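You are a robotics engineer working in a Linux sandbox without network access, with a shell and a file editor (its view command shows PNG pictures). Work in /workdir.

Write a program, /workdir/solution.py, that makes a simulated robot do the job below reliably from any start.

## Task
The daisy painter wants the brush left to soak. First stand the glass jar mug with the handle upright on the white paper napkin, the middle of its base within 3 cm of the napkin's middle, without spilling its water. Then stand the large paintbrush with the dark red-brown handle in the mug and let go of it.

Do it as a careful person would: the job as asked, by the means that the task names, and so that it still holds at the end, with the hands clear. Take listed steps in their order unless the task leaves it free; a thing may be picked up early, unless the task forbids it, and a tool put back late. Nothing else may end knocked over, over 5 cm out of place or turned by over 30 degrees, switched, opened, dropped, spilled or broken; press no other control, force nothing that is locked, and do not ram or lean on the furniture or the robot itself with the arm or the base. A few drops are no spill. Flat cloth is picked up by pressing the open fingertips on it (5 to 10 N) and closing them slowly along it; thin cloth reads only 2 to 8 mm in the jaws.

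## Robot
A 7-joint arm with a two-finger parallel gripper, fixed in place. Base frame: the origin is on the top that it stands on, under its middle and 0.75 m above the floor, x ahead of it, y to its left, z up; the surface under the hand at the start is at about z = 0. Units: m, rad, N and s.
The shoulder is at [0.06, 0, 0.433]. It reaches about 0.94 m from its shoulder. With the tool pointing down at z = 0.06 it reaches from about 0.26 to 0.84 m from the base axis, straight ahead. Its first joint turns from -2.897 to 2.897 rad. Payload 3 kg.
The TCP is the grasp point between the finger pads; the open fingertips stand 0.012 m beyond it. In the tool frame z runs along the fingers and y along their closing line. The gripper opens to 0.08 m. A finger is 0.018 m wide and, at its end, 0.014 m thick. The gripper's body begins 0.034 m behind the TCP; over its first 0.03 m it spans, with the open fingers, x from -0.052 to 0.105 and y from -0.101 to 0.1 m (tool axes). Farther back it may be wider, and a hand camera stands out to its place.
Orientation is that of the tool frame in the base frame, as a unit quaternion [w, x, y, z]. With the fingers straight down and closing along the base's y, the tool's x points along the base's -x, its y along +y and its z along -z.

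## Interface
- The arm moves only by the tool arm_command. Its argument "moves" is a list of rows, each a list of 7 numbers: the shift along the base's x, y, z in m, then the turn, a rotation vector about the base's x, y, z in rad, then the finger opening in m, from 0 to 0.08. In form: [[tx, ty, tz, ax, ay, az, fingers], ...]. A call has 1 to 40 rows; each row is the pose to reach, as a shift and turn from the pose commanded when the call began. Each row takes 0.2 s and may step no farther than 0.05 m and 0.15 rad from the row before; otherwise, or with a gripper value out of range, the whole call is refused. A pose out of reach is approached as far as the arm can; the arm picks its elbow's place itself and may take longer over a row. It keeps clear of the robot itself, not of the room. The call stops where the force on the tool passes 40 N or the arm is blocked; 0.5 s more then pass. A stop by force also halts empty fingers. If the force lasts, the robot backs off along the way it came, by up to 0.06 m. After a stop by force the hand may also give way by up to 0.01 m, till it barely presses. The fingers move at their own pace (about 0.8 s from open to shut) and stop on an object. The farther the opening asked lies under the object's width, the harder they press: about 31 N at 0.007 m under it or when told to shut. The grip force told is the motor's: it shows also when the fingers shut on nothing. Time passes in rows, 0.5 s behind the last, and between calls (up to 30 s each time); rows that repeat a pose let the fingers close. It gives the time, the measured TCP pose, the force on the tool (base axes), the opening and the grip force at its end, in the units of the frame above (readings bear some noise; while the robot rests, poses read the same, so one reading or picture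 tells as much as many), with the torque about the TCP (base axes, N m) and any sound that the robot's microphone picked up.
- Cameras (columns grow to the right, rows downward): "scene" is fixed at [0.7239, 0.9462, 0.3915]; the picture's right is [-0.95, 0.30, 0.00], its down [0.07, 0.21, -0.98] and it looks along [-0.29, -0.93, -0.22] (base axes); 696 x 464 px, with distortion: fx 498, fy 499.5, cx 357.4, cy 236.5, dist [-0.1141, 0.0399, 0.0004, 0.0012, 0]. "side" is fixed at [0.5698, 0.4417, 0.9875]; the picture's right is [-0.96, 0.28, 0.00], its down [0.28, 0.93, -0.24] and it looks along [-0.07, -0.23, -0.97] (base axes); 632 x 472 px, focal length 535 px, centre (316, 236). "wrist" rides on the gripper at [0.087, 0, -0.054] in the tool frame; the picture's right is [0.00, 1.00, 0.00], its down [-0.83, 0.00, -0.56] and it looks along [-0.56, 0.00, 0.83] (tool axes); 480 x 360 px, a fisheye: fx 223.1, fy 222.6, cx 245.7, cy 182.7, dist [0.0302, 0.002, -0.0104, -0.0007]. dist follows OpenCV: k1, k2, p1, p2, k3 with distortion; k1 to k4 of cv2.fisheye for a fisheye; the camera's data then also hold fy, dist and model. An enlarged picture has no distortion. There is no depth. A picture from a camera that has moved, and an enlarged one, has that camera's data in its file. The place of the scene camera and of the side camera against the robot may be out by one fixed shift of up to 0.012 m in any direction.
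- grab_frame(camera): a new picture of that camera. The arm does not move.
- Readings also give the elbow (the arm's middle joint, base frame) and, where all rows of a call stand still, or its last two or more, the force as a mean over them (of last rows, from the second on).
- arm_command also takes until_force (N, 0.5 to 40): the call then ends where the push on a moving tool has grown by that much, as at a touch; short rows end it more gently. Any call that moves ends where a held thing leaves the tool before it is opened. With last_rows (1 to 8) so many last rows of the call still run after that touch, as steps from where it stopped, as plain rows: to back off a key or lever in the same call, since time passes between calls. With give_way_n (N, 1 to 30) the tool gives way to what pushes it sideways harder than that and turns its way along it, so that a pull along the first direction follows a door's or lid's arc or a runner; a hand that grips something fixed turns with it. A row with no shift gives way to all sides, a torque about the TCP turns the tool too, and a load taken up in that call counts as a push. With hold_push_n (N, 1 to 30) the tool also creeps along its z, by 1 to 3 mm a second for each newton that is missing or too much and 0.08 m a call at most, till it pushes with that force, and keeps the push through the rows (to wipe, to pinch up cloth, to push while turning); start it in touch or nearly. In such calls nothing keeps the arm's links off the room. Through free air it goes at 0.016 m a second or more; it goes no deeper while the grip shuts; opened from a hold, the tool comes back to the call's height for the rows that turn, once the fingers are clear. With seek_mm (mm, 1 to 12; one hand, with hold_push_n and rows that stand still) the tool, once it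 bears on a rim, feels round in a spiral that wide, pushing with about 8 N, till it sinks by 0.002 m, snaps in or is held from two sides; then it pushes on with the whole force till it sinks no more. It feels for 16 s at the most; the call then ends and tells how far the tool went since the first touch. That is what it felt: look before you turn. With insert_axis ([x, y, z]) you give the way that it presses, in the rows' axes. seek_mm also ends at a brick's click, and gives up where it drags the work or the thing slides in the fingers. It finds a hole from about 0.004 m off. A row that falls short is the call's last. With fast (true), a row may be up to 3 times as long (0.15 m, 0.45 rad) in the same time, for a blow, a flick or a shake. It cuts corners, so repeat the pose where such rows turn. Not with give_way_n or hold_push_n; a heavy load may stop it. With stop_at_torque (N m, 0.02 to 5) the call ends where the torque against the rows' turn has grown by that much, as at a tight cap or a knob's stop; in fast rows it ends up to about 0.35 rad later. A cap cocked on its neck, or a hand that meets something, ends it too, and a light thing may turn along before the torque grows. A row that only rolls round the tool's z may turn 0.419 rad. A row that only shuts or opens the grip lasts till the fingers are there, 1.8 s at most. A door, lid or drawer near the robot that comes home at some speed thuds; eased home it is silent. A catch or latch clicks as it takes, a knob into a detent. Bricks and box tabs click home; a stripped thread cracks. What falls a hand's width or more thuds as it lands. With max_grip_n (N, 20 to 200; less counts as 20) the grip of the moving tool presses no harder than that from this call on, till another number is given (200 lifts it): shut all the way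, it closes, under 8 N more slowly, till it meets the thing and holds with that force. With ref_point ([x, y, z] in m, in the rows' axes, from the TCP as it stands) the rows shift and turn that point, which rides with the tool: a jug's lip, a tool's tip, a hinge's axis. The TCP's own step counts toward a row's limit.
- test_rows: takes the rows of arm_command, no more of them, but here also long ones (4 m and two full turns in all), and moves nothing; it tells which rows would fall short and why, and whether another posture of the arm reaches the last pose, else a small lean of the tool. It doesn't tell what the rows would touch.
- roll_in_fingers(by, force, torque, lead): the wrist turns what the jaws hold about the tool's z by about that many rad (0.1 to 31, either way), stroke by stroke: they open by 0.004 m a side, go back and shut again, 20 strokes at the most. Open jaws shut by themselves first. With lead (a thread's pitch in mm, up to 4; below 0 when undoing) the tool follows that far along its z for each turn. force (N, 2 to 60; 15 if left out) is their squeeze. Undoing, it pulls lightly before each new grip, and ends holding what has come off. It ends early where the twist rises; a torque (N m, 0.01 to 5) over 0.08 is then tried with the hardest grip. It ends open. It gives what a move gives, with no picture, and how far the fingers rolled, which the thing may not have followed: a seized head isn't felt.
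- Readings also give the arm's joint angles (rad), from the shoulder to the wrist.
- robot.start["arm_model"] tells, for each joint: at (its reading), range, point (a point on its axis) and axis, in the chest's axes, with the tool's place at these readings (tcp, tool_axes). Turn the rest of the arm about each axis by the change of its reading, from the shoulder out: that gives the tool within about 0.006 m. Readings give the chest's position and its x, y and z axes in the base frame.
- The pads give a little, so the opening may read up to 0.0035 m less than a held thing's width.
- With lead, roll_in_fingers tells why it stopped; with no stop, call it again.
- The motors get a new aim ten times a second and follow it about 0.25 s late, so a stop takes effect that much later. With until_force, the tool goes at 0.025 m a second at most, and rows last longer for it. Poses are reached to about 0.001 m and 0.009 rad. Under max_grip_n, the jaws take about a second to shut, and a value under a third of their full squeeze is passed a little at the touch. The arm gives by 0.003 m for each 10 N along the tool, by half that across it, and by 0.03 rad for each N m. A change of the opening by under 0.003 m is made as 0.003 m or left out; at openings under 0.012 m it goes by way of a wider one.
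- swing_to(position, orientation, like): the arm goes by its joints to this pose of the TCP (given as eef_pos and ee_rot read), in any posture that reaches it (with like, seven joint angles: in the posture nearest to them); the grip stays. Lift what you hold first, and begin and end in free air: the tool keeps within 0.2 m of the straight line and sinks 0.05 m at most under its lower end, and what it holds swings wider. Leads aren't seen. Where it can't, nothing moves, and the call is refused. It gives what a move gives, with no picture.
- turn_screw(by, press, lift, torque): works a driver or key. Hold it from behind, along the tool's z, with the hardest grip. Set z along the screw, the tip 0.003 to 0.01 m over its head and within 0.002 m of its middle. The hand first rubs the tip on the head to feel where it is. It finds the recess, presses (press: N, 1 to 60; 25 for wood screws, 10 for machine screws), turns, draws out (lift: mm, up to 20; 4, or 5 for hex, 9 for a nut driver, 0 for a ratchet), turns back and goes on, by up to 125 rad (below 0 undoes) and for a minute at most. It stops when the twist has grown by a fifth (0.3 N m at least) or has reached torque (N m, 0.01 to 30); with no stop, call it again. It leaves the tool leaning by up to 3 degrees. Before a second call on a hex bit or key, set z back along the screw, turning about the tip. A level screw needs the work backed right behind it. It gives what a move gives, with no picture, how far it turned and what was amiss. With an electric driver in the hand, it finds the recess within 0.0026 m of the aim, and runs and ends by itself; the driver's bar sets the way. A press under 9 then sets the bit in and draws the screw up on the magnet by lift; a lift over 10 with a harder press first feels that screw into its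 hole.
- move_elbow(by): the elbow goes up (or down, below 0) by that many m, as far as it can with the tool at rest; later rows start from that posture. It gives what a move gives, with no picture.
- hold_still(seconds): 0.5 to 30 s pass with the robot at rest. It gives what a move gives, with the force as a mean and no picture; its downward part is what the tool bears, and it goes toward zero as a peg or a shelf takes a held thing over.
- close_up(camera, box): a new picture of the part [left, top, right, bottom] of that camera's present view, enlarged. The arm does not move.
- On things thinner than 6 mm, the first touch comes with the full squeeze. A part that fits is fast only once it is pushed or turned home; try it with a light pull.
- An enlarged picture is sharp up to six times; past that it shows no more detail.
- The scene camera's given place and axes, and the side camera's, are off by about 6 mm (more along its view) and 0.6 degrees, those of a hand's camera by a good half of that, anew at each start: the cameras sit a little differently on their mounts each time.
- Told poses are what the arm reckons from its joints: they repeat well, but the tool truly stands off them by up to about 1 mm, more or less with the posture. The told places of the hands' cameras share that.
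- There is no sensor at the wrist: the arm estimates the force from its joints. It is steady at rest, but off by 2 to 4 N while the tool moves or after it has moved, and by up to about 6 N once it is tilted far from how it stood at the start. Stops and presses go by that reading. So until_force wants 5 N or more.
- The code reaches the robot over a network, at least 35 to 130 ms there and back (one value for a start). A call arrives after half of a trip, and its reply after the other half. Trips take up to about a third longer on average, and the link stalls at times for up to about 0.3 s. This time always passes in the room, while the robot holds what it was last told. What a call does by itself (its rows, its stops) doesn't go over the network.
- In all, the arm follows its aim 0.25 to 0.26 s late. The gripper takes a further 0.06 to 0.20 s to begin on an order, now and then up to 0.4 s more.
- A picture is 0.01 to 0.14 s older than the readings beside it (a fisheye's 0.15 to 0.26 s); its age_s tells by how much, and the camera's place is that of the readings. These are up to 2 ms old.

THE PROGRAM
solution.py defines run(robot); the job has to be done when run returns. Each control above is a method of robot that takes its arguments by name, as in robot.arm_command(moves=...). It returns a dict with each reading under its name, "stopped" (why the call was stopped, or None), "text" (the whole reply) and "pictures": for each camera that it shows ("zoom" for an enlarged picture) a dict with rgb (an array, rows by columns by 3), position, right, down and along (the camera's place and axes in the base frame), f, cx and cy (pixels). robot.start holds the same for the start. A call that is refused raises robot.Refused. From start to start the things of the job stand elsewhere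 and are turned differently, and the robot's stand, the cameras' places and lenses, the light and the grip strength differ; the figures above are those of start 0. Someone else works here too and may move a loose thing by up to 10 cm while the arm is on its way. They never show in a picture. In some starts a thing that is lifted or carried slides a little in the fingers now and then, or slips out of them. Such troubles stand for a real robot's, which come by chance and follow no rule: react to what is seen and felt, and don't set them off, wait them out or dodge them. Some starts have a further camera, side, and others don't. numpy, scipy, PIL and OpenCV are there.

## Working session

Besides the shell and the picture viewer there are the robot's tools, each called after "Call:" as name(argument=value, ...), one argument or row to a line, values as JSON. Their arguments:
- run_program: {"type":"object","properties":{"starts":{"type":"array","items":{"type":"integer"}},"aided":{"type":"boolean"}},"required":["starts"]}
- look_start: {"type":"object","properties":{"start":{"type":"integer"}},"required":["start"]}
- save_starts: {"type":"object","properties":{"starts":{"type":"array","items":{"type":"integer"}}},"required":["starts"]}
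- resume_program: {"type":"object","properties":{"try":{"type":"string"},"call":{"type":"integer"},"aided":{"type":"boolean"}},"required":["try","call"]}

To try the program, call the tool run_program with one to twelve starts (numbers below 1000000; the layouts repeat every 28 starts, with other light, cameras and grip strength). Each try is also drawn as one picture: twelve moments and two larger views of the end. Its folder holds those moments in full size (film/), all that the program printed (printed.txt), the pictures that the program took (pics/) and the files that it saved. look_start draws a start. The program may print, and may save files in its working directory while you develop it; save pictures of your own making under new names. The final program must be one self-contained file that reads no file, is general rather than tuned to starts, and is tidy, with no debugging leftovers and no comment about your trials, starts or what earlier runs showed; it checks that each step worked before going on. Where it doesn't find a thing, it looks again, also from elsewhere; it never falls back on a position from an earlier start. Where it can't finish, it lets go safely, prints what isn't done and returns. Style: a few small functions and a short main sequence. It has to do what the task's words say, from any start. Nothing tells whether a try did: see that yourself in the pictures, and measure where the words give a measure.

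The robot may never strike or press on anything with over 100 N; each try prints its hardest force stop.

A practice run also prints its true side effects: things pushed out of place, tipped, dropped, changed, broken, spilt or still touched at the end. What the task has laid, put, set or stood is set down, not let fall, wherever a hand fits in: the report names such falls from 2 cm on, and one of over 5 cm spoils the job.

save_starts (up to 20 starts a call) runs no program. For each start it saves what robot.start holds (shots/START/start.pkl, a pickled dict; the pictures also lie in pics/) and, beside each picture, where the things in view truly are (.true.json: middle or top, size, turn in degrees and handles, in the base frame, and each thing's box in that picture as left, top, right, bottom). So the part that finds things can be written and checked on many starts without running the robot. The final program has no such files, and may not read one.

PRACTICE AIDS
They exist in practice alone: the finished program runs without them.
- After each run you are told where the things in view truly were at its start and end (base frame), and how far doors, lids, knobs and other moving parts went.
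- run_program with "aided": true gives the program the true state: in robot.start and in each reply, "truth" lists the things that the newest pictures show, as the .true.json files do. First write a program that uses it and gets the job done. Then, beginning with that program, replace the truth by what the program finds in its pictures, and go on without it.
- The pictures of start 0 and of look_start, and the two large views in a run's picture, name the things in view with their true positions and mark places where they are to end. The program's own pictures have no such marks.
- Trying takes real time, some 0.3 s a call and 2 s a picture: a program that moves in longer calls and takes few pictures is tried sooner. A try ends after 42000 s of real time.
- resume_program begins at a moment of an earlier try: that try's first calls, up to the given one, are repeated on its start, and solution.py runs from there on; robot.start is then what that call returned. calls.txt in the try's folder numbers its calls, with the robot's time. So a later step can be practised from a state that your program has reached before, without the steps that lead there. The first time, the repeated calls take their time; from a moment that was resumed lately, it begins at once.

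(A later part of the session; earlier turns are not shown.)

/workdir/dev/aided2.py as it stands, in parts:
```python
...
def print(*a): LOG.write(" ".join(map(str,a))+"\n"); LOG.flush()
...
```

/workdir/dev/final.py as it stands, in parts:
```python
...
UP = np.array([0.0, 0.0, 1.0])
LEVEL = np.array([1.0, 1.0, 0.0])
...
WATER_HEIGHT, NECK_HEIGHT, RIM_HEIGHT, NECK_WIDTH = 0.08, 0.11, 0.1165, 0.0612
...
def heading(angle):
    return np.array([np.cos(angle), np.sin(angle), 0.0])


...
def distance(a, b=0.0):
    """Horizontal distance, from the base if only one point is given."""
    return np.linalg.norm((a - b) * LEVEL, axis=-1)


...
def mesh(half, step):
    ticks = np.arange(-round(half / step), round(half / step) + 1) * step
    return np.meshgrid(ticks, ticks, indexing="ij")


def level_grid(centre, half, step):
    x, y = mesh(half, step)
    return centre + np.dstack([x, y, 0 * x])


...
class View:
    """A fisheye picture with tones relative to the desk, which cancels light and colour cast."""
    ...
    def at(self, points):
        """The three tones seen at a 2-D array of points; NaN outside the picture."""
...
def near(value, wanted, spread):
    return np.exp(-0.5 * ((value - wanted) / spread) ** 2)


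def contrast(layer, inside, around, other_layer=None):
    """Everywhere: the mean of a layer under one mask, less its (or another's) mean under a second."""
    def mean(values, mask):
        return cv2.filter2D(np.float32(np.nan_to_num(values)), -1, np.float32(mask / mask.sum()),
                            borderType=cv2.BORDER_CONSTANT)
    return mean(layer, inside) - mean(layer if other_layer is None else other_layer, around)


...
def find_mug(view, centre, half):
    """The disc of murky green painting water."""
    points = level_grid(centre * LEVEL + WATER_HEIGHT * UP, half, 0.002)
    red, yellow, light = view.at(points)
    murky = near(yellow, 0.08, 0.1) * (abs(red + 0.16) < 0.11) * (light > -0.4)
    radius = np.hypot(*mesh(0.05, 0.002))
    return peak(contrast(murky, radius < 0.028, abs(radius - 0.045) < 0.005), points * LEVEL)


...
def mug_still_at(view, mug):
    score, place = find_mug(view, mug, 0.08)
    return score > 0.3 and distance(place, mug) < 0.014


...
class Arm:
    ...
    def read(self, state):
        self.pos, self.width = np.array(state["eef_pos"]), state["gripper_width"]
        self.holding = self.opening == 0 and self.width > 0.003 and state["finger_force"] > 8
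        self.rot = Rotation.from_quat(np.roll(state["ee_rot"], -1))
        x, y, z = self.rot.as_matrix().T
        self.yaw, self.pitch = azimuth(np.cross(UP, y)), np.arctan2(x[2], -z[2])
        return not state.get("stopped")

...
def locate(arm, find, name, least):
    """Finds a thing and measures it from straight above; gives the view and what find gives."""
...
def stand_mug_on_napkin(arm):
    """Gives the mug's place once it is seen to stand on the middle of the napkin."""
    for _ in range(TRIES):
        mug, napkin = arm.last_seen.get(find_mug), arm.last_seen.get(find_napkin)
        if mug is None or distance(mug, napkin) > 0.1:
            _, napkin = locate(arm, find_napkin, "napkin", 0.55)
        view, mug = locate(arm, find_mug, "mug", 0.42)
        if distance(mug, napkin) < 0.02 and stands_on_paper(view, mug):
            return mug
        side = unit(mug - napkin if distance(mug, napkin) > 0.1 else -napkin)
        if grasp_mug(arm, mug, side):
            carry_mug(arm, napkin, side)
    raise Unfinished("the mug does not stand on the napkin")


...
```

```bash
cd /workdir && cat > dev/t13.py <<'EOF'
import sys,pickle,glob,cv2,numpy as np,os,json,itertools
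sys.path.insert(0,'dev')
from final import *
from multiprocessing import Pool
cv2.setNumThreads(1)
radius = np.hypot(*mesh(0.05, 0.002))
data=[]
for fn in sorted(glob.glob('runs/*/log.pkl')):
    if '013_' in fn: continue
    L=pickle.load(open(fn,'rb')); c=None
    for i,r in enumerate(L):
        if not r.get('truth'): continue
        T={t['name']:t for t in r['truth']}
        m=T.get('glass jar mug')
        if m is not None: c=np.array(m['centre'])*LEVEL-0.0165*heading(np.radians(m['yaw']))
        tag=r.get('tag')
        if tag in('guesses','locate','grasp_mug','carry_brush','stand_brush_in_mug','verify') and c is not None:
            v=View(r['cam'])
            if tag=='guesses': pts=level_grid(v.position*LEVEL+WATER_HEIGHT*UP,0.42,0.002)
            elif tag=='locate': pts=level_grid(v.position*LEVEL+WATER_HEIGHT*UP,0.26,0.002)
            else: pts=level_grid(c+WATER_HEIGHT*UP,0.1,0.002)
            d=distance(pts,c)
            data.append((fn.split('/')[1],i,tag,v.at(pts).astype(np.float16),d<0.015,(d>0.1)&(distance(pts)<0.86),distance(c,v.position)))
print(len(data), os.cpu_count())
def ev(p):
    k,t0,t1,y0,y1,lo,r0=p
    pos={};neg=[]
    for a,b,tag,t,mp,mn,d in data:
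        r,y,l=t.astype(np.float32)
        murky=np.clip((k*y-r-t0)/t1,0,1)*(l>lo)*(r>r0)*(r<-0.05)*(y>y0)*(y<y1)
        s=contrast(murky, radius < 0.028, abs(radius - 0.045) < 0.005)
        if tag in('guesses','locate'):
            neg.append(s[mn].max())
            if d<0.2: pos.setdefault('wide',[]).append(s[mp].max())
        else: pos.setdefault(tag[:5],[]).append(s[mp].max())
    return p,{k:round(float(min(v)),2) for k,v in pos.items()},np.round(np.percentile(neg,[50,95,100]),2)
P=[(0.5,0.02,0.08,-0.2,9,-0.45,-0.29),(0.5,0.02,0.08,-0.15,9,-0.45,-0.29),(0.5,0.02,0.08,-0.15,9,-0.4,-0.27),(0.5,0.05,0.05,-0.15,9,-0.4,-0.27),(0.5,0.05,0.05,-0.2,9,-0.4,-0.27),(0.6,0.03,0.07,-0.15,9,-0.4,-0.27),(0.7,0.02,0.07,-9,9,-0.4,-0.27),(0.5,0.02,0.08,-0.15,9,-0.35,-0.25),(0.8,0.0,0.1,-9,9,-0.4,-0.27),(1.0,0.0,0.08,-9,9,-0.4,-0.27)]
with Pool(4) as pool:
    for r in pool.map(ev,P): print(*r)
EOF
python3 dev/t13.py
```

```text
366 2
(0.5, 0.02, 0.08, -0.2, 9, -0.45, -0.29) {'wide': 0.78, 'grasp': 0.66, 'stand': 0.84, 'carry': 0.93, 'verif': 0.68} [0.32 0.4  0.42]
(0.5, 0.02, 0.08, -0.15, 9, -0.45, -0.29) {'wide': 0.78, 'grasp': 0.66, 'stand': 0.74, 'carry': 0.91, 'verif': 0.69} [0.24 0.29 0.33]
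(0.5, 0.02, 0.08, -0.15, 9, -0.4, -0.27) {'wide': 0.78, 'grasp': 0.63, 'stand': 0.74, 'carry': 0.91, 'verif': 0.69} [0.23 0.29 0.33]
(0.5, 0.05, 0.05, -0.15, 9, -0.4, -0.27) {'wide': 0.76, 'grasp': 0.58, 'stand': 0.73, 'carry': 0.9, 'verif': 0.7} [0.23 0.28 0.31]
(0.5, 0.05, 0.05, -0.2, 9, -0.4, -0.27) {'wide': 0.76, 'grasp': 0.58, 'stand': 0.83, 'carry': 0.92, 'verif': 0.7} [0.3  0.39 0.4 ]
(0.6, 0.03, 0.07, -0.15, 9, -0.4, -0.27) {'wide': 0.78, 'grasp': 0.59, 'stand': 0.71, 'carry': 0.9, 'verif': 0.7} [0.23 0.28 0.31]
(0.7, 0.02, 0.07, -9, 9, -0.4, -0.27) {'wide': 0.78, 'grasp': 0.6, 'stand': 0.8, 'carry': 0.91, 'verif': 0.69} [0.32 0.4  0.43]
(0.5, 0.02, 0.08, -0.15, 9, -0.35, -0.25) {'wide': 0.45, 'grasp': 0.5, 'stand': 0.74, 'carry': 0.9, 'verif': 0.68} [0.22 0.27 0.33]
(0.8, 0.0, 0.1, -9, 9, -0.4, -0.27) {'wide': 0.78, 'grasp': 0.58, 'stand': 0.73, 'carry': 0.89, 'verif': 0.68} [0.29 0.36 0.38]
(1.0, 0.0, 0.08, -9, 9, -0.4, -0.27) {'wide': 0.75, 'grasp': 0.58, 'stand': 0.64, 'carry': 0.87, 'verif': 0.67} [0.25 0.3  0.32]
```

```bash
cd /workdir && python3 - <<'EOF'
s=open('dev/final.py').read()
old=s[s.index("    murky = near(yellow, 0.08"):s.index("    radius = np.hypot(*mesh(0.05")]
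new='''    murky = (np.clip((0.5 * yellow - red - 0.02) / 0.08, 0, 1)
             * (abs(red + 0.17) < 0.12) * (yellow > -0.15) * (light > -0.45))
'''
s=s.replace(old,new)
s=s.replace('''    score, place = find_mug(view, mug, 0.08)
    return score > 0.3 and''','''    score, place = find_mug(view, mug, 0.16)
    return score > 0.4 and''')
s=s.replace('locate(arm, find_mug, "mug", 0.42)','locate(arm, find_mug, "mug", 0.45)')
open('dev/final.py','w').write(s)
EOF
cat > dev/t14.py <<'EOF'
import sys,pickle,numpy as np
sys.path.insert(0,'dev')
from final import *
rows=pickle.load(open('dev/still.pkl','rb'))
fp=fn=n=0
for a,b,tag,cam,vp,c,z in rows:
    v=View(cam); v.position=vp
    if not mug_still_at(v,c): fn+=1; print('miss',a,b,tag,find_mug(v,c,0.16))
    for d in (0.025,0.04,0.06,0.08,0.1):
        for ang in np.arange(8)*np.pi/4:
            n+=1
            if mug_still_at(v,c+d*heading(ang+d*30)): fp+=1; print('false',a,b,d)
print(len(rows),fn,n,fp)
EOF
python3 dev/t14.py
for s in 51 61; do echo == $s; grep -v " mv " runs/017_start$s/trace.txt | cut -c1-170 | awk '/^look 2[0-9]|^look [3-9][0-9]/{f=1} f' | grep -v "find_handle\|brush_pose"; done
```

```text
89 0 3560 0
== 51
look 20 hover r mug[0.669, 0.097, 0.062]-136.0 apkin[0.683, 0.111, 0.003] brush[0.417, 0.155, 0.005]43.0
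  fit_handle -> (0.699, [0.3307, 0.0752, 0.005], [0.7478, 0.664, 0.0])
  hover -> [0.3434, 0.0865, 0.0]
look 21 locate r mug[0.669, 0.097, 0.062]-136.0 apkin[0.683, 0.111, 0.003] brush[0.399, 0.175, 0.005]42.0
  fit_handle -> (0.766, [0.3181, 0.0971, 0.005], [0.7379, 0.6749, 0.0])
  fit_handle -> (0.665, [0.4402, 0.2124, 0.005], [-0.7166, -0.6975, 0.0])
  bare_desk -> True
  bare_desk -> True
look 22 hover r mug[0.669, 0.097, 0.062]-136.0 apkin[0.683, 0.111, 0.003] brush[0.399, 0.175, 0.005]42.0
  fit_handle -> (0.810, [0.3136, 0.0965, 0.005], [0.7371, 0.6758, 0.0])
  hover -> [0.3667, 0.1451, 0.0]
  grasp_brush -> True
look 23 locate r mug[0.669, 0.097, 0.062]-136.0 apkin[0.683, 0.111, 0.003] brush[0.446, 0.084, 0.017]49.0
look 24 locate r mug[0.669, 0.097, 0.062]-136.0 apkin[0.683, 0.111, 0.003] brush[0.446, 0.084, 0.017]49.0
  fit_handle -> (0.674, [0.3738, -0.001, 0.005], [0.6667, 0.7453, 0.0])
  fit_handle -> (0.567, [0.4834, 0.1283, 0.005], [-0.6432, -0.7657, 0.0])
  bare_desk -> False
  bare_desk -> False
look 25 hover r mug[0.669, 0.097, 0.062]-136.0 apkin[0.683, 0.111, 0.003] brush[0.446, 0.084, 0.017]49.0
  fit_handle -> (0.846, [0.3705, -0.0017, 0.005], [0.6686, 0.7437, 0.0])
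  hover -> [0.4186, 0.0519, 0.0]
  grasp_brush -> True
look 26 carry_brush r mug[0.669, 0.097, 0.062]-136.0 apkin[0.683, 0.111, 0.003] brush[0.615, 0.068, 0.331]144.0
  find_mug -> (0.828, [0.6821, 0.1131, 0.0])
  mug_still_at -> True
  carry_brush -> True
look 27 insert_brush r mug[0.669, 0.097, 0.062]-136.0 apkin[0.683, 0.111, 0.003] brush[0.615, 0.068, 0.331]144.0
  brush_swing -> -0.045
look 28 insert_brush r mug[0.669, 0.097, 0.062]-136.0 apkin[0.683, 0.111, 0.003] brush[0.697, 0.096, 0.261]146.0
  brush_swing -> 0.040
  insert_brush -> None
look 29 verify r mug[0.669, 0.097, 0.062]-136.0 apkin[0.683, 0.111, 0.003] brush[0.693, 0.099, 0.111]145.0
  handle_in_mug -> True
  stand_brush_in_mug -> None
== 61
look 20 locate r mug[0.601, 0.099, 0.062]-135.0 apkin[0.612, 0.111, 0.003] brush[0.347, 0.154, 0.005]43.0
  fit_handle -> (0.857, [0.2641, 0.0784, 0.005], [0.7411, 0.6714, 0.0])
  fit_handle -> (0.687, [0.3868, 0.1939, 0.005], [-0.7183, -0.6958, 0.0])
  bare_desk -> True
  bare_desk -> False
look 21 hover r mug[0.601, 0.099, 0.062]-135.0 apkin[0.612, 0.111, 0.003] brush[0.347, 0.154, 0.005]43.0
  fit_handle -> (0.683, [0.261, 0.0755, 0.005], [0.7452, 0.6669, 0.0])
  hover -> [0.2736, 0.0868, 0.0]
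look 22 locate r mug[0.601, 0.099, 0.062]-135.0 apkin[0.612, 0.111, 0.003] brush[0.33, 0.173, 0.005]42.0
  fit_handle -> (0.740, [0.2467, 0.0979, 0.005], [0.749, 0.6626, 0.0])
  fit_handle -> (0.663, [0.3706, 0.2113, 0.005], [-0.7268, -0.6869, 0.0])
  bare_desk -> True
  bare_desk -> True
look 23 hover r mug[0.601, 0.099, 0.062]-135.0 apkin[0.612, 0.111, 0.003] brush[0.33, 0.173, 0.005]42.0
  fit_handle -> (0.773, [0.2437, 0.096, 0.005], [0.7561, 0.6545, 0.0])
  hover -> [0.2981, 0.1431, 0.0]
  grasp_brush -> True
look 24 locate r mug[0.601, 0.099, 0.062]-135.0 apkin[0.612, 0.111, 0.003] brush[0.445, 0.249, 0.014]60.0
look 25 locate r mug[0.601, 0.099, 0.062]-135.0 apkin[0.612, 0.111, 0.003] brush[0.445, 0.249, 0.014]60.0
  fit_handle -> (0.701, [0.3874, 0.1475, 0.005], [0.5101, 0.8601, 0.0])
  fit_handle -> (0.637, [0.4733, 0.2993, 0.005], [-0.4847, -0.8747, 0.0])
  bare_desk -> True
  bare_desk -> False
look 26 hover r mug[0.601, 0.099, 0.062]-135.0 apkin[0.612, 0.111, 0.003] brush[0.445, 0.249, 0.014]60.0
  fit_handle -> (0.734, [0.3971, 0.1648, 0.005], [0.4878, 0.8729, 0.0])
  hover -> [0.4054, 0.1797, 0.0]
look 27 locate r mug[0.601, 0.099, 0.062]-135.0 apkin[0.612, 0.111, 0.003] brush[0.424, 0.262, 0.005]56.0
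  fit_handle -> (0.723, [0.3617, 0.1685, 0.005], [0.5632, 0.8263, 0.0])
  fit_handle -> (0.664, [0.4543, 0.309, 0.005], [-0.5401, -0.8416, 0.0])
  bare_desk -> True
  bare_desk -> True
look 28 hover r mug[0.601, 0.099, 0.062]-135.0 apkin[0.612, 0.111, 0.003] brush[0.424, 0.262, 0.005]56.0
  fit_handle -> (0.893, [0.3593, 0.1663, 0.005], [0.5602, 0.8283, 0.0])
  hover -> [0.3996, 0.2259, 0.0]
  grasp_brush -> True
look 29 carry_brush r mug[0.601, 0.099, 0.062]-135.0 apkin[0.612, 0.111, 0.003] brush[0.546, 0.073, 0.329]145.0
  find_mug -> (0.865, [0.6119, 0.1183, 0.0])
  mug_still_at -> True
  carry_brush -> True
look 30 insert_brush r mug[0.601, 0.099, 0.062]-135.0 apkin[0.612, 0.111, 0.003] brush[0.546, 0.073, 0.329]145.0
  brush_swing -> -0.114
look 31 insert_brush r mug[0.601, 0.099, 0.062]-135.0 apkin[0.612, 0.111, 0.003] brush[0.63, 0.099, 0.26]146.0
  brush_swing -> 0.000
  insert_brush -> None
look 32 verify r mug[0.601, 0.099, 0.062]-135.0 apkin[0.612, 0.111, 0.003] brush[0.625, 0.103, 0.111]145.0
  handle_in_mug -> True
  stand_brush_in_mug -> None
```

```bash
cd /workdir && cat dev/final.py dev/shim.py > solution.py && python3 -c "import solution"
```

```text
(no output)
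```

Call:
run_program(
  starts=[70,71,72,73,74,75,76,77,78,79],
  aided=false,
)

```text
start 70: the program ran to its end; ended at 153 s after 91 calls; force stops 0; side effects: none; picture: runs/018_start70/film.png
truly, at the start (base frame, m): glass jar mug middle [0.318, 0.442, 0.059], turned -135.0 degrees; paper napkin middle [0.684, 0.112, 0.003], its own corners [[0.68, 0.175, 0.0], [0.68, 0.175, 0.001], [0.679, 0.17, 0.015], [0.685, 0.17, 0.012]], 24% lying open; large round paintbrush middle [0.417, 0.155, 0.005], turned 43.0 degrees; red ochre paint pan middle [0.49, 0.145, 0.007], turned -45.0 degrees; burnt sienna paint pan middle [0.475, 0.13, 0.007], turned -46.0 degrees; raw sienna paint pan middle [0.461, 0.116, 0.007], turned -46.0 degrees; emerald paint pan middle [0.501, 0.133, 0.007], turned -45.0 degrees; pan tray middle [0.481, 0.124, 0.007], turned -45.0 degrees; viridian paint pan middle [0.487, 0.119, 0.007], turned -45.0 degrees; raw umber paint pan middle [0.445, 0.1, 0.007], turned -45.0 degrees; long sponge strip middle [0.523, 0.141, 0.007]; deep green paint pan middle [0.473, 0.104, 0.007], turned -45.0 degrees; deep violet paint pan middle [0.517, 0.118, 0.007], turned -134.0 degrees; burnt umber paint pan middle [0.431, 0.086, 0.007], turned -44.0 degrees; sap green paint pan middle [0.457, 0.088, 0.007], turned -45.0 degrees; violet paint pan middle [0.505, 0.107, 0.007], turned -135.0 degrees
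truly, at the end (base frame, m): glass jar mug middle [0.67, 0.1, 0.062], turned -135.0 degrees; paper napkin middle [0.682, 0.113, 0.003], its own corners [[0.678, 0.176, 0.0], [0.679, 0.174, 0.001], [0.676, 0.171, 0.016], [0.682, 0.169, 0.015]], 24% lying open; large round paintbrush middle [0.692, 0.1, 0.111], turned 143.0 degrees; long sponge strip middle [0.523, 0.141, 0.007]; deep violet paint pan middle [0.517, 0.118, 0.007], turned -134.0 degrees; emerald paint pan middle [0.501, 0.133, 0.007], turned -45.0 degrees; scarlet paint pan middle [0.531, 0.104, 0.007], turned -135.0 degrees; short sponge piece middle [0.554, 0.111, 0.007]; red ochre paint pan middle [0.49, 0.145, 0.007], turned -45.0 degrees; violet paint pan middle [0.505, 0.107, 0.007], turned -135.0 degrees; viridian paint pan middle [0.487, 0.119, 0.007], turned -45.0 degrees; bright red paint pan middle [0.52, 0.092, 0.007], turned -135.0 degrees; white paint pan middle [0.546, 0.089, 0.007], turned -135.0 degrees; burnt sienna paint pan middle [0.475, 0.13, 0.007], turned -46.0 degrees; pan tray middle [0.525, 0.098, 0.007], turned -135.0 degrees; flesh tint paint pan middle [0.534, 0.078, 0.007], turned -134.0 degrees
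truly, parts that move: paint box lid turns from 0 (shut) to 180 (open) degrees: 180 at the start, 180 to 180 on the way, 180 at the end

start 71: the program ran to its end; ended at 146 s after 89 calls; force stops 0; side effects: none; picture: runs/018_start71/film.png
truly, at the start (base frame, m): glass jar mug middle [0.548, 0.055, 0.059], turned 0.0 degrees; paper napkin middle [0.387, 0.405, 0.003], its own corners [[0.345, 0.357, 0.0], [0.346, 0.357, 0.001], [0.35, 0.36, 0.015], [0.345, 0.365, 0.012]], 24% lying open; large round paintbrush middle [0.546, 0.186, 0.005], turned 178.0 degrees; red ochre paint pan middle [0.501, 0.244, 0.007], turned 90.0 degrees; long sponge strip middle [0.48, 0.27, 0.007]; emerald paint pan middle [0.501, 0.26, 0.007], turned 90.0 degrees; burnt sienna paint pan middle [0.522, 0.244, 0.007], turned 89.0 degrees; daisy painting middle [0.345, 0.27, 0.011], its own corners [[0.244, 0.194, 0.011], [0.45, 0.2, 0.011], [0.445, 0.346, 0.011], [0.24, 0.339, 0.011]], 100% lying open; pan tray middle [0.522, 0.252, 0.007], turned 90.0 degrees; sketchbook middle [0.347, 0.27, 0.007], turned 2.0 degrees; viridian paint pan middle [0.522, 0.26, 0.007], turned 90.0 degrees; raw sienna paint pan middle [0.542, 0.244, 0.007], turned 89.0 degrees; deep violet paint pan middle [0.501, 0.282, 0.007], turned 1.0 degrees; deep green paint pan middle [0.542, 0.26, 0.007], turned 90.0 degrees; violet paint pan middle [0.517, 0.282, 0.007], turned 0.0 degrees; raw umber paint pan middle [0.565, 0.244, 0.007], turned 90.0 degrees
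truly, at the end (base frame, m): glass jar mug middle [0.406, 0.408, 0.063], turned 0.0 degrees; paper napkin middle [0.389, 0.402, 0.003], its own corners [[0.347, 0.355, 0.0], [0.348, 0.357, 0.004], [0.353, 0.357, 0.017], [0.349, 0.362, 0.016]], 24% lying open; large round paintbrush middle [0.406, 0.406, 0.111], turned 180.0 degrees; phone middle [0.235, 0.405, 0.005], turned 2.0 degrees; daisy painting middle [0.345, 0.27, 0.011], its own corners [[0.244, 0.194, 0.011], [0.45, 0.2, 0.011], [0.445, 0.346, 0.011], [0.24, 0.339, 0.011]], 100% lying open; sketchbook middle [0.347, 0.27, 0.007], turned 2.0 degrees; desk fan plug middle [0.23, 0.708, 0.13], turned 0.0 degrees; short sponge piece middle [0.48, 0.313, 0.007]; pencil middle [0.09, 0.25, 0.004], turned 82.0 degrees; long sponge strip middle [0.48, 0.27, 0.007]; white paint pan middle [0.501, 0.323, 0.007], turned 0.0 degrees; scarlet paint pan middle [0.501, 0.302, 0.007], turned 0.0 degrees; deep violet paint pan middle [0.501, 0.282, 0.007], turned 1.0 degrees; pan tray middle [0.509, 0.302, 0.007], turned 0.0 degrees; flesh tint paint pan middle [0.517, 0.323, 0.007], turned 1.0 degrees; emerald paint pan middle [0.501, 0.26, 0.007], turned 90.0 degrees
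truly, parts that move: desk fan vanes turns from 0 (shut) to 180 (open) degrees: 0 at the start, 0 to 0 on the way, 0 at the end; desk fan speed dial turns from 0 (shut) to 120 (open) degrees: 0 at the start, 0 to 0 on the way, 0 at the end

start 72: the program ran to its end; ended at 194 s after 120 calls; force stops 0; side effects: none; picture: runs/018_start72/film.png
truly, at the start (base frame, m): glass jar mug middle [0.249, 0.281, 0.059], turned -135.0 degrees; paper napkin middle [0.613, 0.041, 0.003], its own corners [[0.61, 0.104, 0.0], [0.609, 0.104, 0.001], [0.609, 0.099, 0.015], [0.615, 0.099, 0.012]], 24% lying open; large round paintbrush middle [0.347, 0.084, 0.005], turned 43.0 degrees; short sponge piece middle [0.483, 0.04, 0.007]; scarlet paint pan middle [0.461, 0.033, 0.007], turned -135.0 degrees; white paint pan middle [0.475, 0.019, 0.007], turned -135.0 degrees; deep violet paint pan middle [0.446, 0.047, 0.007], turned -134.0 degrees; long sponge strip middle [0.453, 0.07, 0.007]; bright red paint pan middle [0.449, 0.021, 0.007], turned -135.0 degrees; flesh tint paint pan middle [0.463, 0.007, 0.007], turned -134.0 degrees; violet paint pan middle [0.435, 0.036, 0.007], turned -135.0 degrees; emerald paint pan middle [0.431, 0.062, 0.007], turned -45.0 degrees; pan tray middle [0.455, 0.027, 0.007], turned -135.0 degrees; deep red paint pan middle [0.434, 0.006, 0.007], turned -136.0 degrees; viridian paint pan middle [0.416, 0.048, 0.007], turned -45.0 degrees; red ochre paint pan middle [0.419, 0.074, 0.007], turned -45.0 degrees
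truly, at the end (base frame, m): glass jar mug middle [0.601, 0.027, 0.063], turned -137.0 degrees; paper napkin middle [0.61, 0.043, 0.003], its own corners [[0.605, 0.106, 0.0], [0.606, 0.104, 0.003], [0.603, 0.101, 0.017], [0.609, 0.099, 0.016]], 24% lying open; large round paintbrush middle [0.625, 0.029, 0.111], turned 139.0 degrees; long sponge strip middle [0.453, 0.07, 0.007]; short sponge piece middle [0.483, 0.04, 0.007]; deep violet paint pan middle [0.446, 0.047, 0.007], turned -134.0 degrees; scarlet paint pan middle [0.461, 0.033, 0.007], turned -135.0 degrees; emerald paint pan middle [0.431, 0.062, 0.007], turned -45.0 degrees; red ochre paint pan middle [0.419, 0.074, 0.007], turned -45.0 degrees; white paint pan middle [0.475, 0.019, 0.007], turned -135.0 degrees; violet paint pan middle [0.435, 0.036, 0.007], turned -135.0 degrees; bright red paint pan middle [0.449, 0.021, 0.007], turned -135.0 degrees; pan tray middle [0.455, 0.027, 0.007], turned -135.0 degrees; viridian paint pan middle [0.416, 0.048, 0.007], turned -45.0 degrees; daisy painting middle [0.548, 0.167, 0.011], its own corners [[0.565, 0.291, 0.011], [0.425, 0.141, 0.011], [0.531, 0.042, 0.011], [0.672, 0.192, 0.011]], 100% lying open; flesh tint paint pan middle [0.463, 0.007, 0.007], turned -134.0 degrees
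truly, parts that move: paint box lid turns from 0 (shut) to 180 (open) degrees: 180 at the start, 180 to 180 on the way, 180 at the end

start 73: the program ran to its end; ended at 182 s after 111 calls; force stops 0; side effects: none; picture: runs/018_start73/film.png
truly, at the start (base frame, m): glass jar mug middle [0.39, -0.053, 0.059], turned 0.0 degrees; paper napkin middle [0.387, 0.405, 0.003], its own corners [[0.345, 0.357, 0.0], [0.346, 0.357, 0.001], [0.35, 0.36, 0.015], [0.345, 0.365, 0.012]], 24% lying open; large round paintbrush middle [0.546, 0.186, 0.005], turned 178.0 degrees
truly, at the end (base frame, m): glass jar mug middle [0.408, 0.407, 0.062], turned 0.0 degrees; paper napkin middle [0.389, 0.404, 0.003], its own corners [[0.345, 0.358, 0.0], [0.347, 0.36, 0.002], [0.352, 0.36, 0.018], [0.349, 0.365, 0.016]], 24% lying open; large round paintbrush middle [0.408, 0.405, 0.11], turned -179.0 degrees; phone middle [0.235, 0.405, 0.005], turned 2.0 degrees; daisy painting middle [0.345, 0.27, 0.011], its own corners [[0.244, 0.194, 0.011], [0.45, 0.2, 0.011], [0.445, 0.346, 0.011], [0.24, 0.339, 0.011]], 100% lying open; sketchbook middle [0.347, 0.27, 0.007], turned 2.0 degrees; short sponge piece middle [0.48, 0.313, 0.007]; desk fan plug middle [0.23, 0.708, 0.13], turned 0.0 degrees; pencil middle [0.09, 0.25, 0.004], turned 82.0 degrees; long sponge strip middle [0.48, 0.27, 0.007]; white paint pan middle [0.501, 0.323, 0.007], turned 0.0 degrees; scarlet paint pan middle [0.501, 0.302, 0.007], turned 0.0 degrees; deep violet paint pan middle [0.501, 0.282, 0.007], turned 1.0 degrees; pan tray middle [0.509, 0.302, 0.007], turned 0.0 degrees; flesh tint paint pan middle [0.517, 0.323, 0.007], turned 1.0 degrees; emerald paint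 pan middle [0.501, 0.26, 0.007], turned 90.0 degrees
truly, parts that move: desk fan vanes turns from 0 (shut) to 180 (open) degrees: 0 at the start, 0 to 0 on the way, 0 at the end; desk fan speed dial turns from 0 (shut) to 120 (open) degrees: 0 at the start, 0 to 0 on the way, 0 at the end

start 74: the program ran to its end; ended at 176 s after 105 calls; force stops 0; side effects: none; picture: runs/018_start74/film.png
truly, at the start (base frame, m): glass jar mug middle [0.275, 0.22, 0.059], turned -135.0 degrees; paper napkin middle [0.613, 0.041, 0.003], its own corners [[0.61, 0.104, 0.0], [0.609, 0.104, 0.001], [0.609, 0.099, 0.015], [0.615, 0.099, 0.012]], 24% lying open; large round paintbrush middle [0.347, 0.084, 0.005], turned 43.0 degrees
truly, at the end (base frame, m): glass jar mug middle [0.604, 0.028, 0.063], turned -132.0 degrees; paper napkin middle [0.61, 0.042, 0.003], its own corners [[0.604, 0.105, 0.0], [0.605, 0.104, 0.003], [0.602, 0.1, 0.016], [0.608, 0.099, 0.015]], 24% lying open; large round paintbrush middle [0.626, 0.029, 0.111], turned 141.0 degrees; long sponge strip middle [0.453, 0.07, 0.007]; short sponge piece middle [0.483, 0.04, 0.007]; deep violet paint pan middle [0.446, 0.047, 0.007], turned -134.0 degrees; emerald paint pan middle [0.431, 0.062, 0.007], turned -45.0 degrees; scarlet paint pan middle [0.461, 0.033, 0.007], turned -135.0 degrees; red ochre paint pan middle [0.419, 0.074, 0.007], turned -45.0 degrees; white paint pan middle [0.475, 0.019, 0.007], turned -135.0 degrees; violet paint pan middle [0.435, 0.036, 0.007], turned -135.0 degrees; bright red paint pan middle [0.449, 0.021, 0.007], turned -135.0 degrees; pan tray middle [0.455, 0.027, 0.007], turned -135.0 degrees; daisy painting middle [0.548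, 0.166, 0.011], its own corners [[0.565, 0.291, 0.011], [0.425, 0.141, 0.011], [0.531, 0.042, 0.011], [0.672, 0.192, 0.011]], 100% lying open; viridian paint pan middle [0.416, 0.048, 0.007], turned -45.0 degrees; flesh tint paint pan middle [0.463, 0.007, 0.007], turned -134.0 degrees
truly, parts that move: paint box lid turns from 0 (shut) to 180 (open) degrees: 180 at the start, 180 to 180 on the way, 180 at the end

start 75: the program ran to its end; ended at 150 s after 91 calls; force stops 0; side effects: none; picture: runs/018_start75/film.png
truly, at the start (base frame, m): glass jar mug middle [0.29, 0.26, 0.059], turned -135.0 degrees; paper napkin middle [0.684, 0.112, 0.003], its own corners [[0.68, 0.175, 0.0], [0.68, 0.175, 0.001], [0.679, 0.17, 0.015], [0.685, 0.17, 0.012]], 24% lying open; large round paintbrush middle [0.417, 0.155, 0.005], turned 43.0 degrees
truly, at the end (base frame, m): glass jar mug middle [0.672, 0.1, 0.063], turned -135.0 degrees; paper napkin middle [0.682, 0.112, 0.003], its own corners [[0.68, 0.175, 0.0], [0.68, 0.174, 0.001], [0.677, 0.17, 0.015], [0.683, 0.169, 0.013]], 24% lying open; large round paintbrush middle [0.695, 0.102, 0.111], turned 145.0 degrees; long sponge strip middle [0.523, 0.141, 0.007]; deep violet paint pan middle [0.517, 0.118, 0.007], turned -134.0 degrees; emerald paint pan middle [0.501, 0.133, 0.007], turned -45.0 degrees; scarlet paint pan middle [0.531, 0.104, 0.007], turned -135.0 degrees; red ochre paint pan middle [0.49, 0.145, 0.007], turned -45.0 degrees; short sponge piece middle [0.554, 0.111, 0.007]; violet paint pan middle [0.505, 0.107, 0.007], turned -135.0 degrees; viridian paint pan middle [0.487, 0.119, 0.007], turned -45.0 degrees; bright red paint pan middle [0.52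, 0.092, 0.007], turned -135.0 degrees; white paint pan middle [0.546, 0.089, 0.007], turned -135.0 degrees; burnt sienna paint pan middle [0.475, 0.13, 0.007], turned -46.0 degrees; pan tray middle [0.525, 0.098, 0.007], turned -135.0 degrees; flesh tint paint pan middle [0.534, 0.078, 0.007], turned -134.0 degrees
truly, parts that move: paint box lid turns from 0 (shut) to 180 (open) degrees: 180 at the start, 180 to 180 on the way, 180 at the end

start 76: the program ran to its end; ended at 144 s after 87 calls; force stops 0; side effects: none; picture: runs/018_start76/film.png
truly, at the start (base frame, m): glass jar mug middle [0.282, 0.358, 0.059], turned -135.0 degrees; paper napkin middle [0.613, 0.112, 0.003], its own corners [[0.61, 0.175, 0.0], [0.609, 0.175, 0.001], [0.609, 0.17, 0.015], [0.615, 0.17, 0.012]], 24% lying open; large round paintbrush middle [0.347, 0.155, 0.005], turned 43.0 degrees; deep violet paint pan middle [0.446, 0.118, 0.007], turned -134.0 degrees; scarlet paint pan middle [0.461, 0.104, 0.007], turned -135.0 degrees; long sponge strip middle [0.453, 0.141, 0.007]; short sponge piece middle [0.483, 0.111, 0.007]; emerald paint pan middle [0.431, 0.133, 0.007], turned -45.0 degrees; violet paint pan middle [0.435, 0.107, 0.007], turned -135.0 degrees; white paint pan middle [0.475, 0.089, 0.007], turned -135.0 degrees; bright red paint pan middle [0.449, 0.092, 0.007], turned -135.0 degrees; red ochre paint pan middle [0.419, 0.145, 0.007], turned -45.0 degrees; flesh tint paint pan middle [0.463, 0.078, 0.007], turned -134.0 degrees; viridian paint pan middle [0.416, 0.119, 0.007], turned -45.0 degrees; pan tray middle [0.455, 0.098, 0.007], turned -135.0 degrees; indigo paint pan middle [0.42, 0.092, 0.007], turned -135.0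 degrees
truly, at the end (base frame, m): glass jar mug middle [0.601, 0.096, 0.063], turned -135.0 degrees; paper napkin middle [0.612, 0.112, 0.003], its own corners [[0.611, 0.175, 0.0], [0.612, 0.172, 0.002], [0.608, 0.17, 0.017], [0.614, 0.168, 0.016]], 24% lying open; large round paintbrush middle [0.624, 0.098, 0.111], turned 143.0 degrees; long sponge strip middle [0.453, 0.141, 0.007]; short sponge piece middle [0.483, 0.111, 0.007]; deep violet paint pan middle [0.446, 0.118, 0.007], turned -134.0 degrees; scarlet paint pan middle [0.461, 0.104, 0.007], turned -135.0 degrees; emerald paint pan middle [0.431, 0.133, 0.007], turned -45.0 degrees; white paint pan middle [0.475, 0.089, 0.007], turned -135.0 degrees; violet paint pan middle [0.435, 0.107, 0.007], turned -135.0 degrees; red ochre paint pan middle [0.419, 0.145, 0.007], turned -45.0 degrees; bright red paint pan middle [0.449, 0.092, 0.007], turned -135.0 degrees; pan tray middle [0.455, 0.098, 0.007], turned -135.0 degrees; viridian paint pan middle [0.416, 0.119, 0.007], turned -45.0 degrees; flesh tint paint pan middle [0.463, 0.078, 0.007], turned -134.0 degrees; burnt sienna paint pan middle [0.405, 0.13, 0.007], turned -46.0 degrees
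truly, parts that move: paint box lid turns from 0 (shut) to 180 (open) degrees: 180 at the start, 180 to 180 on the way, 180 at the end

start 77: the program ran to its end; ended at 149 s after 85 calls; force stops 0; side effects: none; picture: runs/018_start77/film.png
truly, at the start (base frame, m): glass jar mug middle [0.589, 0.401, 0.059], turned -135.0 degrees; paper napkin middle [0.684, 0.112, 0.003], its own corners [[0.68, 0.175, 0.0], [0.68, 0.175, 0.001], [0.679, 0.17, 0.015], [0.685, 0.17, 0.012]], 24% lying open; large round paintbrush middle [0.417, 0.155, 0.005], turned 43.0 degrees; red ochre paint pan middle [0.49, 0.145, 0.007], turned -45.0 degrees
truly, at the end (base frame, m): glass jar mug middle [0.67, 0.099, 0.062], turned -135.0 degrees; paper napkin middle [0.683, 0.107, 0.003], its own corners [[0.687, 0.17, 0.006], [0.687, 0.169, 0.007], [0.684, 0.167, 0.011], [0.69, 0.165, 0.011]], 23% lying open; large round paintbrush middle [0.694, 0.103, 0.111], turned 144.0 degrees; long sponge strip middle [0.523, 0.141, 0.007]; deep violet paint pan middle [0.517, 0.118, 0.007], turned -134.0 degrees; emerald paint pan middle [0.501, 0.133, 0.007], turned -45.0 degrees; red ochre paint pan middle [0.49, 0.145, 0.007], turned -45.0 degrees; scarlet paint pan middle [0.531, 0.104, 0.007], turned -135.0 degrees; short sponge piece middle [0.554, 0.111, 0.007]; violet paint pan middle [0.505, 0.107, 0.007], turned -135.0 degrees; viridian paint pan middle [0.487, 0.119, 0.007], turned -45.0 degrees; bright red paint pan middle [0.52, 0.092, 0.007], turned -135.0 degrees; white paint pan middle [0.546, 0.089, 0.007], turned -135.0 degrees; burnt sienna paint pan middle [0.475, 0.13, 0.007], turned -46.0 degrees; pan tray middle [0.525, 0.098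, 0.007], turned -135.0 degrees; pan tray middle [0.481, 0.124, 0.007], turned -45.0 degrees
truly, parts that move: paint box lid turns from 0 (shut) to 180 (open) degrees: 180 at the start, 180 to 180 on the way, 180 at the end

start 78: the program ran to its end; ended at 143 s after 83 calls; force stops 0; side effects: none; picture: runs/018_start78/film.png
truly, at the start (base frame, m): glass jar mug middle [0.56, 0.38, 0.059], turned -135.0 degrees; paper napkin middle [0.684, 0.112, 0.003], its own corners [[0.68, 0.175, 0.0], [0.68, 0.175, 0.001], [0.679, 0.17, 0.015], [0.685, 0.17, 0.012]], 24% lying open; large round paintbrush middle [0.417, 0.155, 0.005], turned 43.0 degrees; burnt umber paint pan middle [0.431, 0.086, 0.007], turned -44.0 degrees; raw umber paint pan middle [0.445, 0.1, 0.007], turned -45.0 degrees; sepia paint pan middle [0.416, 0.071, 0.007], turned -44.0 degrees; raw sienna paint pan middle [0.461, 0.116, 0.007], turned -46.0 degrees; warm black paint pan middle [0.4, 0.055, 0.007], turned -44.0 degrees; burnt sienna paint pan middle [0.475, 0.13, 0.007], turned -46.0 degrees; pan tray middle [0.436, 0.08, 0.007], turned -45.0 degrees; ivory black paint pan middle [0.386, 0.041, 0.007], turned -45.0 degrees; red ochre paint pan middle [0.49, 0.145, 0.007], turned -45.0 degrees; pine green paint pan middle [0.442, 0.074, 0.007], turned -46.0 degrees; sap green paint pan middle [0.457, 0.088, 0.007], turned -45.0 degrees; deep teal paint pan middle [0.428, 0.06, 0.007], turned -45.0 degrees; deep green paint pan middle [0.473, 0.104, 0.007], turned -45.0 degrees
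truly, at the end (base frame, m): glass jar mug middle [0.67, 0.098, 0.062], turned -136.0 degrees; paper napkin middle [0.683, 0.112, 0.003], its own corners [[0.681, 0.175, 0.0], [0.682, 0.173, 0.002], [0.678, 0.17, 0.016], [0.684, 0.168, 0.015]], 24% lying open; large round paintbrush middle [0.693, 0.099, 0.111], turned 145.0 degrees; long sponge strip middle [0.523, 0.141, 0.007]; deep violet paint pan middle [0.517, 0.118, 0.007], turned -134.0 degrees; emerald paint pan middle [0.501, 0.133, 0.007], turned -45.0 degrees; scarlet paint pan middle [0.531, 0.104, 0.007], turned -135.0 degrees; short sponge piece middle [0.554, 0.111, 0.007]; red ochre paint pan middle [0.49, 0.145, 0.007], turned -45.0 degrees; violet paint pan middle [0.505, 0.107, 0.007], turned -135.0 degrees; viridian paint pan middle [0.487, 0.119, 0.007], turned -45.0 degrees; bright red paint pan middle [0.52, 0.092, 0.007], turned -135.0 degrees; white paint pan middle [0.546, 0.089, 0.007], turned -135.0 degrees; burnt sienna paint pan middle [0.475, 0.13, 0.007], turned -46.0 degrees; pan tray middle [0.525, 0.098, 0.007], turned -135.0 degrees; flesh tint paint pan middle [0.534, 0.078, 0.007], turned -134.0 degrees
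truly, parts that move: paint box lid turns from 0 (shut) to 180 (open) degrees: 180 at the start, 180 to 180 on the way, 180 at the end

start 79: the program ran to its end; ended at 182 s after 104 calls; force stops 0; side effects: none; picture: runs/018_start79/film.png
truly, at the start (base frame, m): glass jar mug middle [0.298, 0.386, 0.059], turned -135.0 degrees; paper napkin middle [0.684, 0.112, 0.003], its own corners [[0.68, 0.175, 0.0], [0.68, 0.175, 0.001], [0.679, 0.17, 0.015], [0.685, 0.17, 0.012]], 24% lying open; large round paintbrush middle [0.417, 0.155, 0.005], turned 43.0 degrees; daisy painting middle [0.619, 0.237, 0.011], its own corners [[0.636, 0.362, 0.011], [0.495, 0.212, 0.011], [0.602, 0.112, 0.011], [0.742, 0.263, 0.011]], 100% lying open; red ochre paint pan middle [0.49, 0.145, 0.007], turned -45.0 degrees; sketchbook middle [0.617, 0.235, 0.007], turned -133.0 degrees; burnt sienna paint pan middle [0.475, 0.13, 0.007], turned -46.0 degrees; emerald paint pan middle [0.501, 0.133, 0.007], turned -45.0 degrees; long sponge strip middle [0.523, 0.141, 0.007]; pan tray middle [0.481, 0.124, 0.007], turned -45.0 degrees; raw sienna paint pan middle [0.461, 0.116, 0.007], turned -46.0 degrees; viridian paint pan middle [0.487, 0.119, 0.007], turned -45.0 degrees; deep violet paint pan middle [0.517, 0.118, 0.007], turned -134.0 degrees; deep green paint pan middle [0.473, 0.104, 0.007], turned -45.0 degrees; raw umber paint pan middle [0.445, 0.1, 0.007], turned -45.0 degrees; violet paint pan middle [0.505, 0.107, 0.007], turned -135.0 degrees
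truly, at the end (base frame, m): glass jar mug middle [0.672, 0.101, 0.062], turned -136.0 degrees; paper napkin middle [0.683, 0.112, 0.003], its own corners [[0.682, 0.175, 0.0], [0.682, 0.174, 0.001], [0.679, 0.17, 0.015], [0.685, 0.169, 0.013]], 24% lying open; large round paintbrush middle [0.695, 0.102, 0.111], turned 145.0 degrees; long sponge strip middle [0.523, 0.141, 0.007]; deep violet paint pan middle [0.517, 0.118, 0.007], turned -134.0 degrees; emerald paint pan middle [0.501, 0.133, 0.007], turned -45.0 degrees; scarlet paint pan middle [0.531, 0.104, 0.007], turned -135.0 degrees; red ochre paint pan middle [0.49, 0.145, 0.007], turned -45.0 degrees; short sponge piece middle [0.554, 0.111, 0.007]; violet paint pan middle [0.505, 0.107, 0.007], turned -135.0 degrees; viridian paint pan middle [0.487, 0.119, 0.007], turned -45.0 degrees; bright red paint pan middle [0.52, 0.092, 0.007], turned -135.0 degrees; white paint pan middle [0.546, 0.089, 0.007], turned -135.0 degrees; burnt sienna paint pan middle [0.475, 0.13, 0.007], turned -46.0 degrees; pan tray middle [0.525, 0.098, 0.007], turned -135.0 degrees; flesh tint paint pan middle [0.534, 0.078, 0.007], turned -134.0 degrees
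truly, parts that move: paint box lid turns from 0 (shut) to 180 (open) degrees: 180 at the start, 180 to 180 on the way, 180 at the end
```

```bash
cd /workdir && cat > dev/sum.py <<'EOF'
import sys,re,glob
for d in sorted(glob.glob(f'runs/{sys.argv[1]}_*')):
    t=open(d+'/trace.txt').read().splitlines()
    ev=[]
    for l in t:
        m=re.match(r'\s+(grasp_mug|grasp_brush|carry_brush|stands_on_paper|handle_in_mug|brush_swing|mug_slide|mug_still_at) -> (.*)',l)
        if m:
            k,v=m.groups()
            if k=='mug_slide':
                if float(v)>0.002: ev.append('slide'+v)
            elif k=='mug_still_at':
                if v=='False': ev.append('MOVED')
            else: ev.append({'grasp_mug':'gm','grasp_brush':'gb','carry_brush':'cb','stands_on_paper':'paper','handle_in_mug':'in','brush_swing':'sw'}[k]+':'+v[:5].replace('True','T').replace('False','F'))
        if 'hover -> None' in l: ev.append('hoverNone')
        m=re.match(r'\s+([\d.]+) mv n\d+ (\[.*?\]) F \[.*?\] w \S+ ff \S+ (\S.*)',l)
        if m and m.group(3).strip(): ev.append(f'<{m.group(1)} {m.group(2)} {m.group(3)[:50]}>')
    print(d[5:],repr(open(d+'/printed.txt').read()),' '.join(ev))
EOF
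python3 dev/sum.py 018; python3 - <<'EOF'
import cv2,glob,numpy as np
ims=[]
for d in sorted(glob.glob('/workdir/runs/018_*')):
    f=sorted(glob.glob(d+'/film/*'))
    im=cv2.imread(d+'/film.png'); h=im.shape[0]
    ims.append(cv2.putText(cv2.resize(im[400:600,960:1280],(480,300)),d[-7:],(5,290),0,0.6,(0,255,255),2))
while len(ims)%4: ims.append(ims[0]*0)
cv2.imwrite('/workdir/dev/m.png',np.vstack([np.hstack(ims[i:i+4]) for i in range(0,len(ims),4)]))
print(f)
EOF
```

```text
018_start70 '' gm:T <62.0 [0.6824, 0.1097, 0.1146] stopped in row 10: the force on the tool changed b> <63.4 [0.6826, 0.1099, 0.1141] stopped in row 4: the force on the tool changed by> paper:T gb:T cb:T sw:-0.02 sw:-0.02 in:T
018_start71 '' gm:T <54.6 [0.3895, 0.4089, 0.1155] stopped in row 10: the force on the tool changed b> <55.9 [0.3893, 0.409, 0.1152] stopped in row 4: the force on the tool changed by> paper:T gb:T cb:T sw:0.228 sw:0.228 in:T
018_start72 '' gm:T <56.7 [0.6151, 0.0395, 0.1149] stopped in row 10: the force on the tool changed b> <58.1 [0.6155, 0.0397, 0.1145] stopped in row 4: the force on the tool changed by> paper:T hoverNone gb:F gb:T <133.9 [0.3548, 0.1048, 0.1006] stopped in row 6: the held thing left the tool; th> cb:F in:F in:F gb:T cb:T sw:-0.07 sw:0.000 in:T
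018_start73 '' gm:T <59.5 [0.3899, 0.4084, 0.1142] stopped in row 11: the force on the tool changed b> <60.9 [0.3902, 0.4084, 0.1141] stopped in row 4: the force on the tool changed by> paper:T gb:T <126.5 [0.5871, 0.1565, 0.1948] stopped in row 3: the held thing left the tool; th> cb:F in:F in:F gb:T cb:T sw:0.041 sw:0.042 in:T
018_start74 '' gm:T <60.5 [0.6142, 0.0384, 0.1156] stopped in row 10: the force on the tool changed b> <61.9 [0.6142, 0.0383, 0.1152] stopped in row 4: the force on the tool changed by> paper:T <91.4 [0.2688, 0.0195, 0.0141] stopped in row 2: the arm was blocked (arm near th> <112.0 [0.267, 0.0231, 0.0191] stopped in row 7: the arm was blocked (arm near th> <118.2 [0.2667, 0.0235, 0.0142] stopped in row 3: the arm was blocked (arm near th> gb:T cb:T sw:-0.05 sw:-0.05 in:T
018_start75 '' gm:T <61.0 [0.6852, 0.1125, 0.1145] stopped in row 10: the force on the tool changed b> <62.3 [0.6849, 0.1125, 0.114] stopped in row 4: the force on the tool changed by> paper:T gb:T cb:T sw:-0.02 sw:0.021 in:T
018_start76 '' gm:T <54.7 [0.6142, 0.1078, 0.1145] stopped in row 10: the force on the tool changed b> <56.0 [0.6137, 0.1075, 0.114] stopped in row 4: the force on the tool changed by> paper:T gb:T cb:T sw:-0.06 sw:-0.02 in:T
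018_start77 '' gm:T <56.8 [0.6842, 0.1092, 0.1149] stopped in row 11: the force on the tool changed b> <58.2 [0.6836, 0.1089, 0.1145] stopped in row 4: the force on the tool changed by> paper:T gb:T cb:T sw:-0.04 sw:0.021 in:T
018_start78 '' gm:T <52.4 [0.6843, 0.11, 0.1143] stopped in row 11: the force on the tool changed b> <53.8 [0.6843, 0.11, 0.1141] stopped in row 4: the force on the tool changed by> paper:T gb:T cb:T sw:-0.07 sw:-0.02 in:T
018_start79 '' gm:T <39.6 [0.3585, 0.3605, 0.1323] stopped in row 9: the held thing left the tool; th> gm:T <88.6 [0.685, 0.1124, 0.115] stopped in row 11: the force on the tool changed b> <90.0 [0.6846, 0.1122, 0.1148] stopped in row 4: the force on the tool changed by> paper:T gb:T cb:T sw:-0.10 sw:0.023 in:T
['/workdir/runs/018_start79/film/00_0s.png', '/workdir/runs/018_start79/film/01_13s.png', '/workdir/runs/018_start79/film/02_33s.png', '/workdir/runs/018_start79/film/03_47s.png', '/workdir/runs/018_start79/film/04_62s.png', '/workdir/runs/018_start79/film/05_74s.png', '/workdir/runs/018_start79/film/06_91s.png', '/workdir/runs/018_start79/film/07_106s.png', '/workdir/runs/018_start79/film/08_120s.png', '/workdir/runs/018_start79/film/09_137s.png', '/workdir/runs/018_start79/film/10_167s.png', '/workdir/runs/018_start79/film/11_182s.png']
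```

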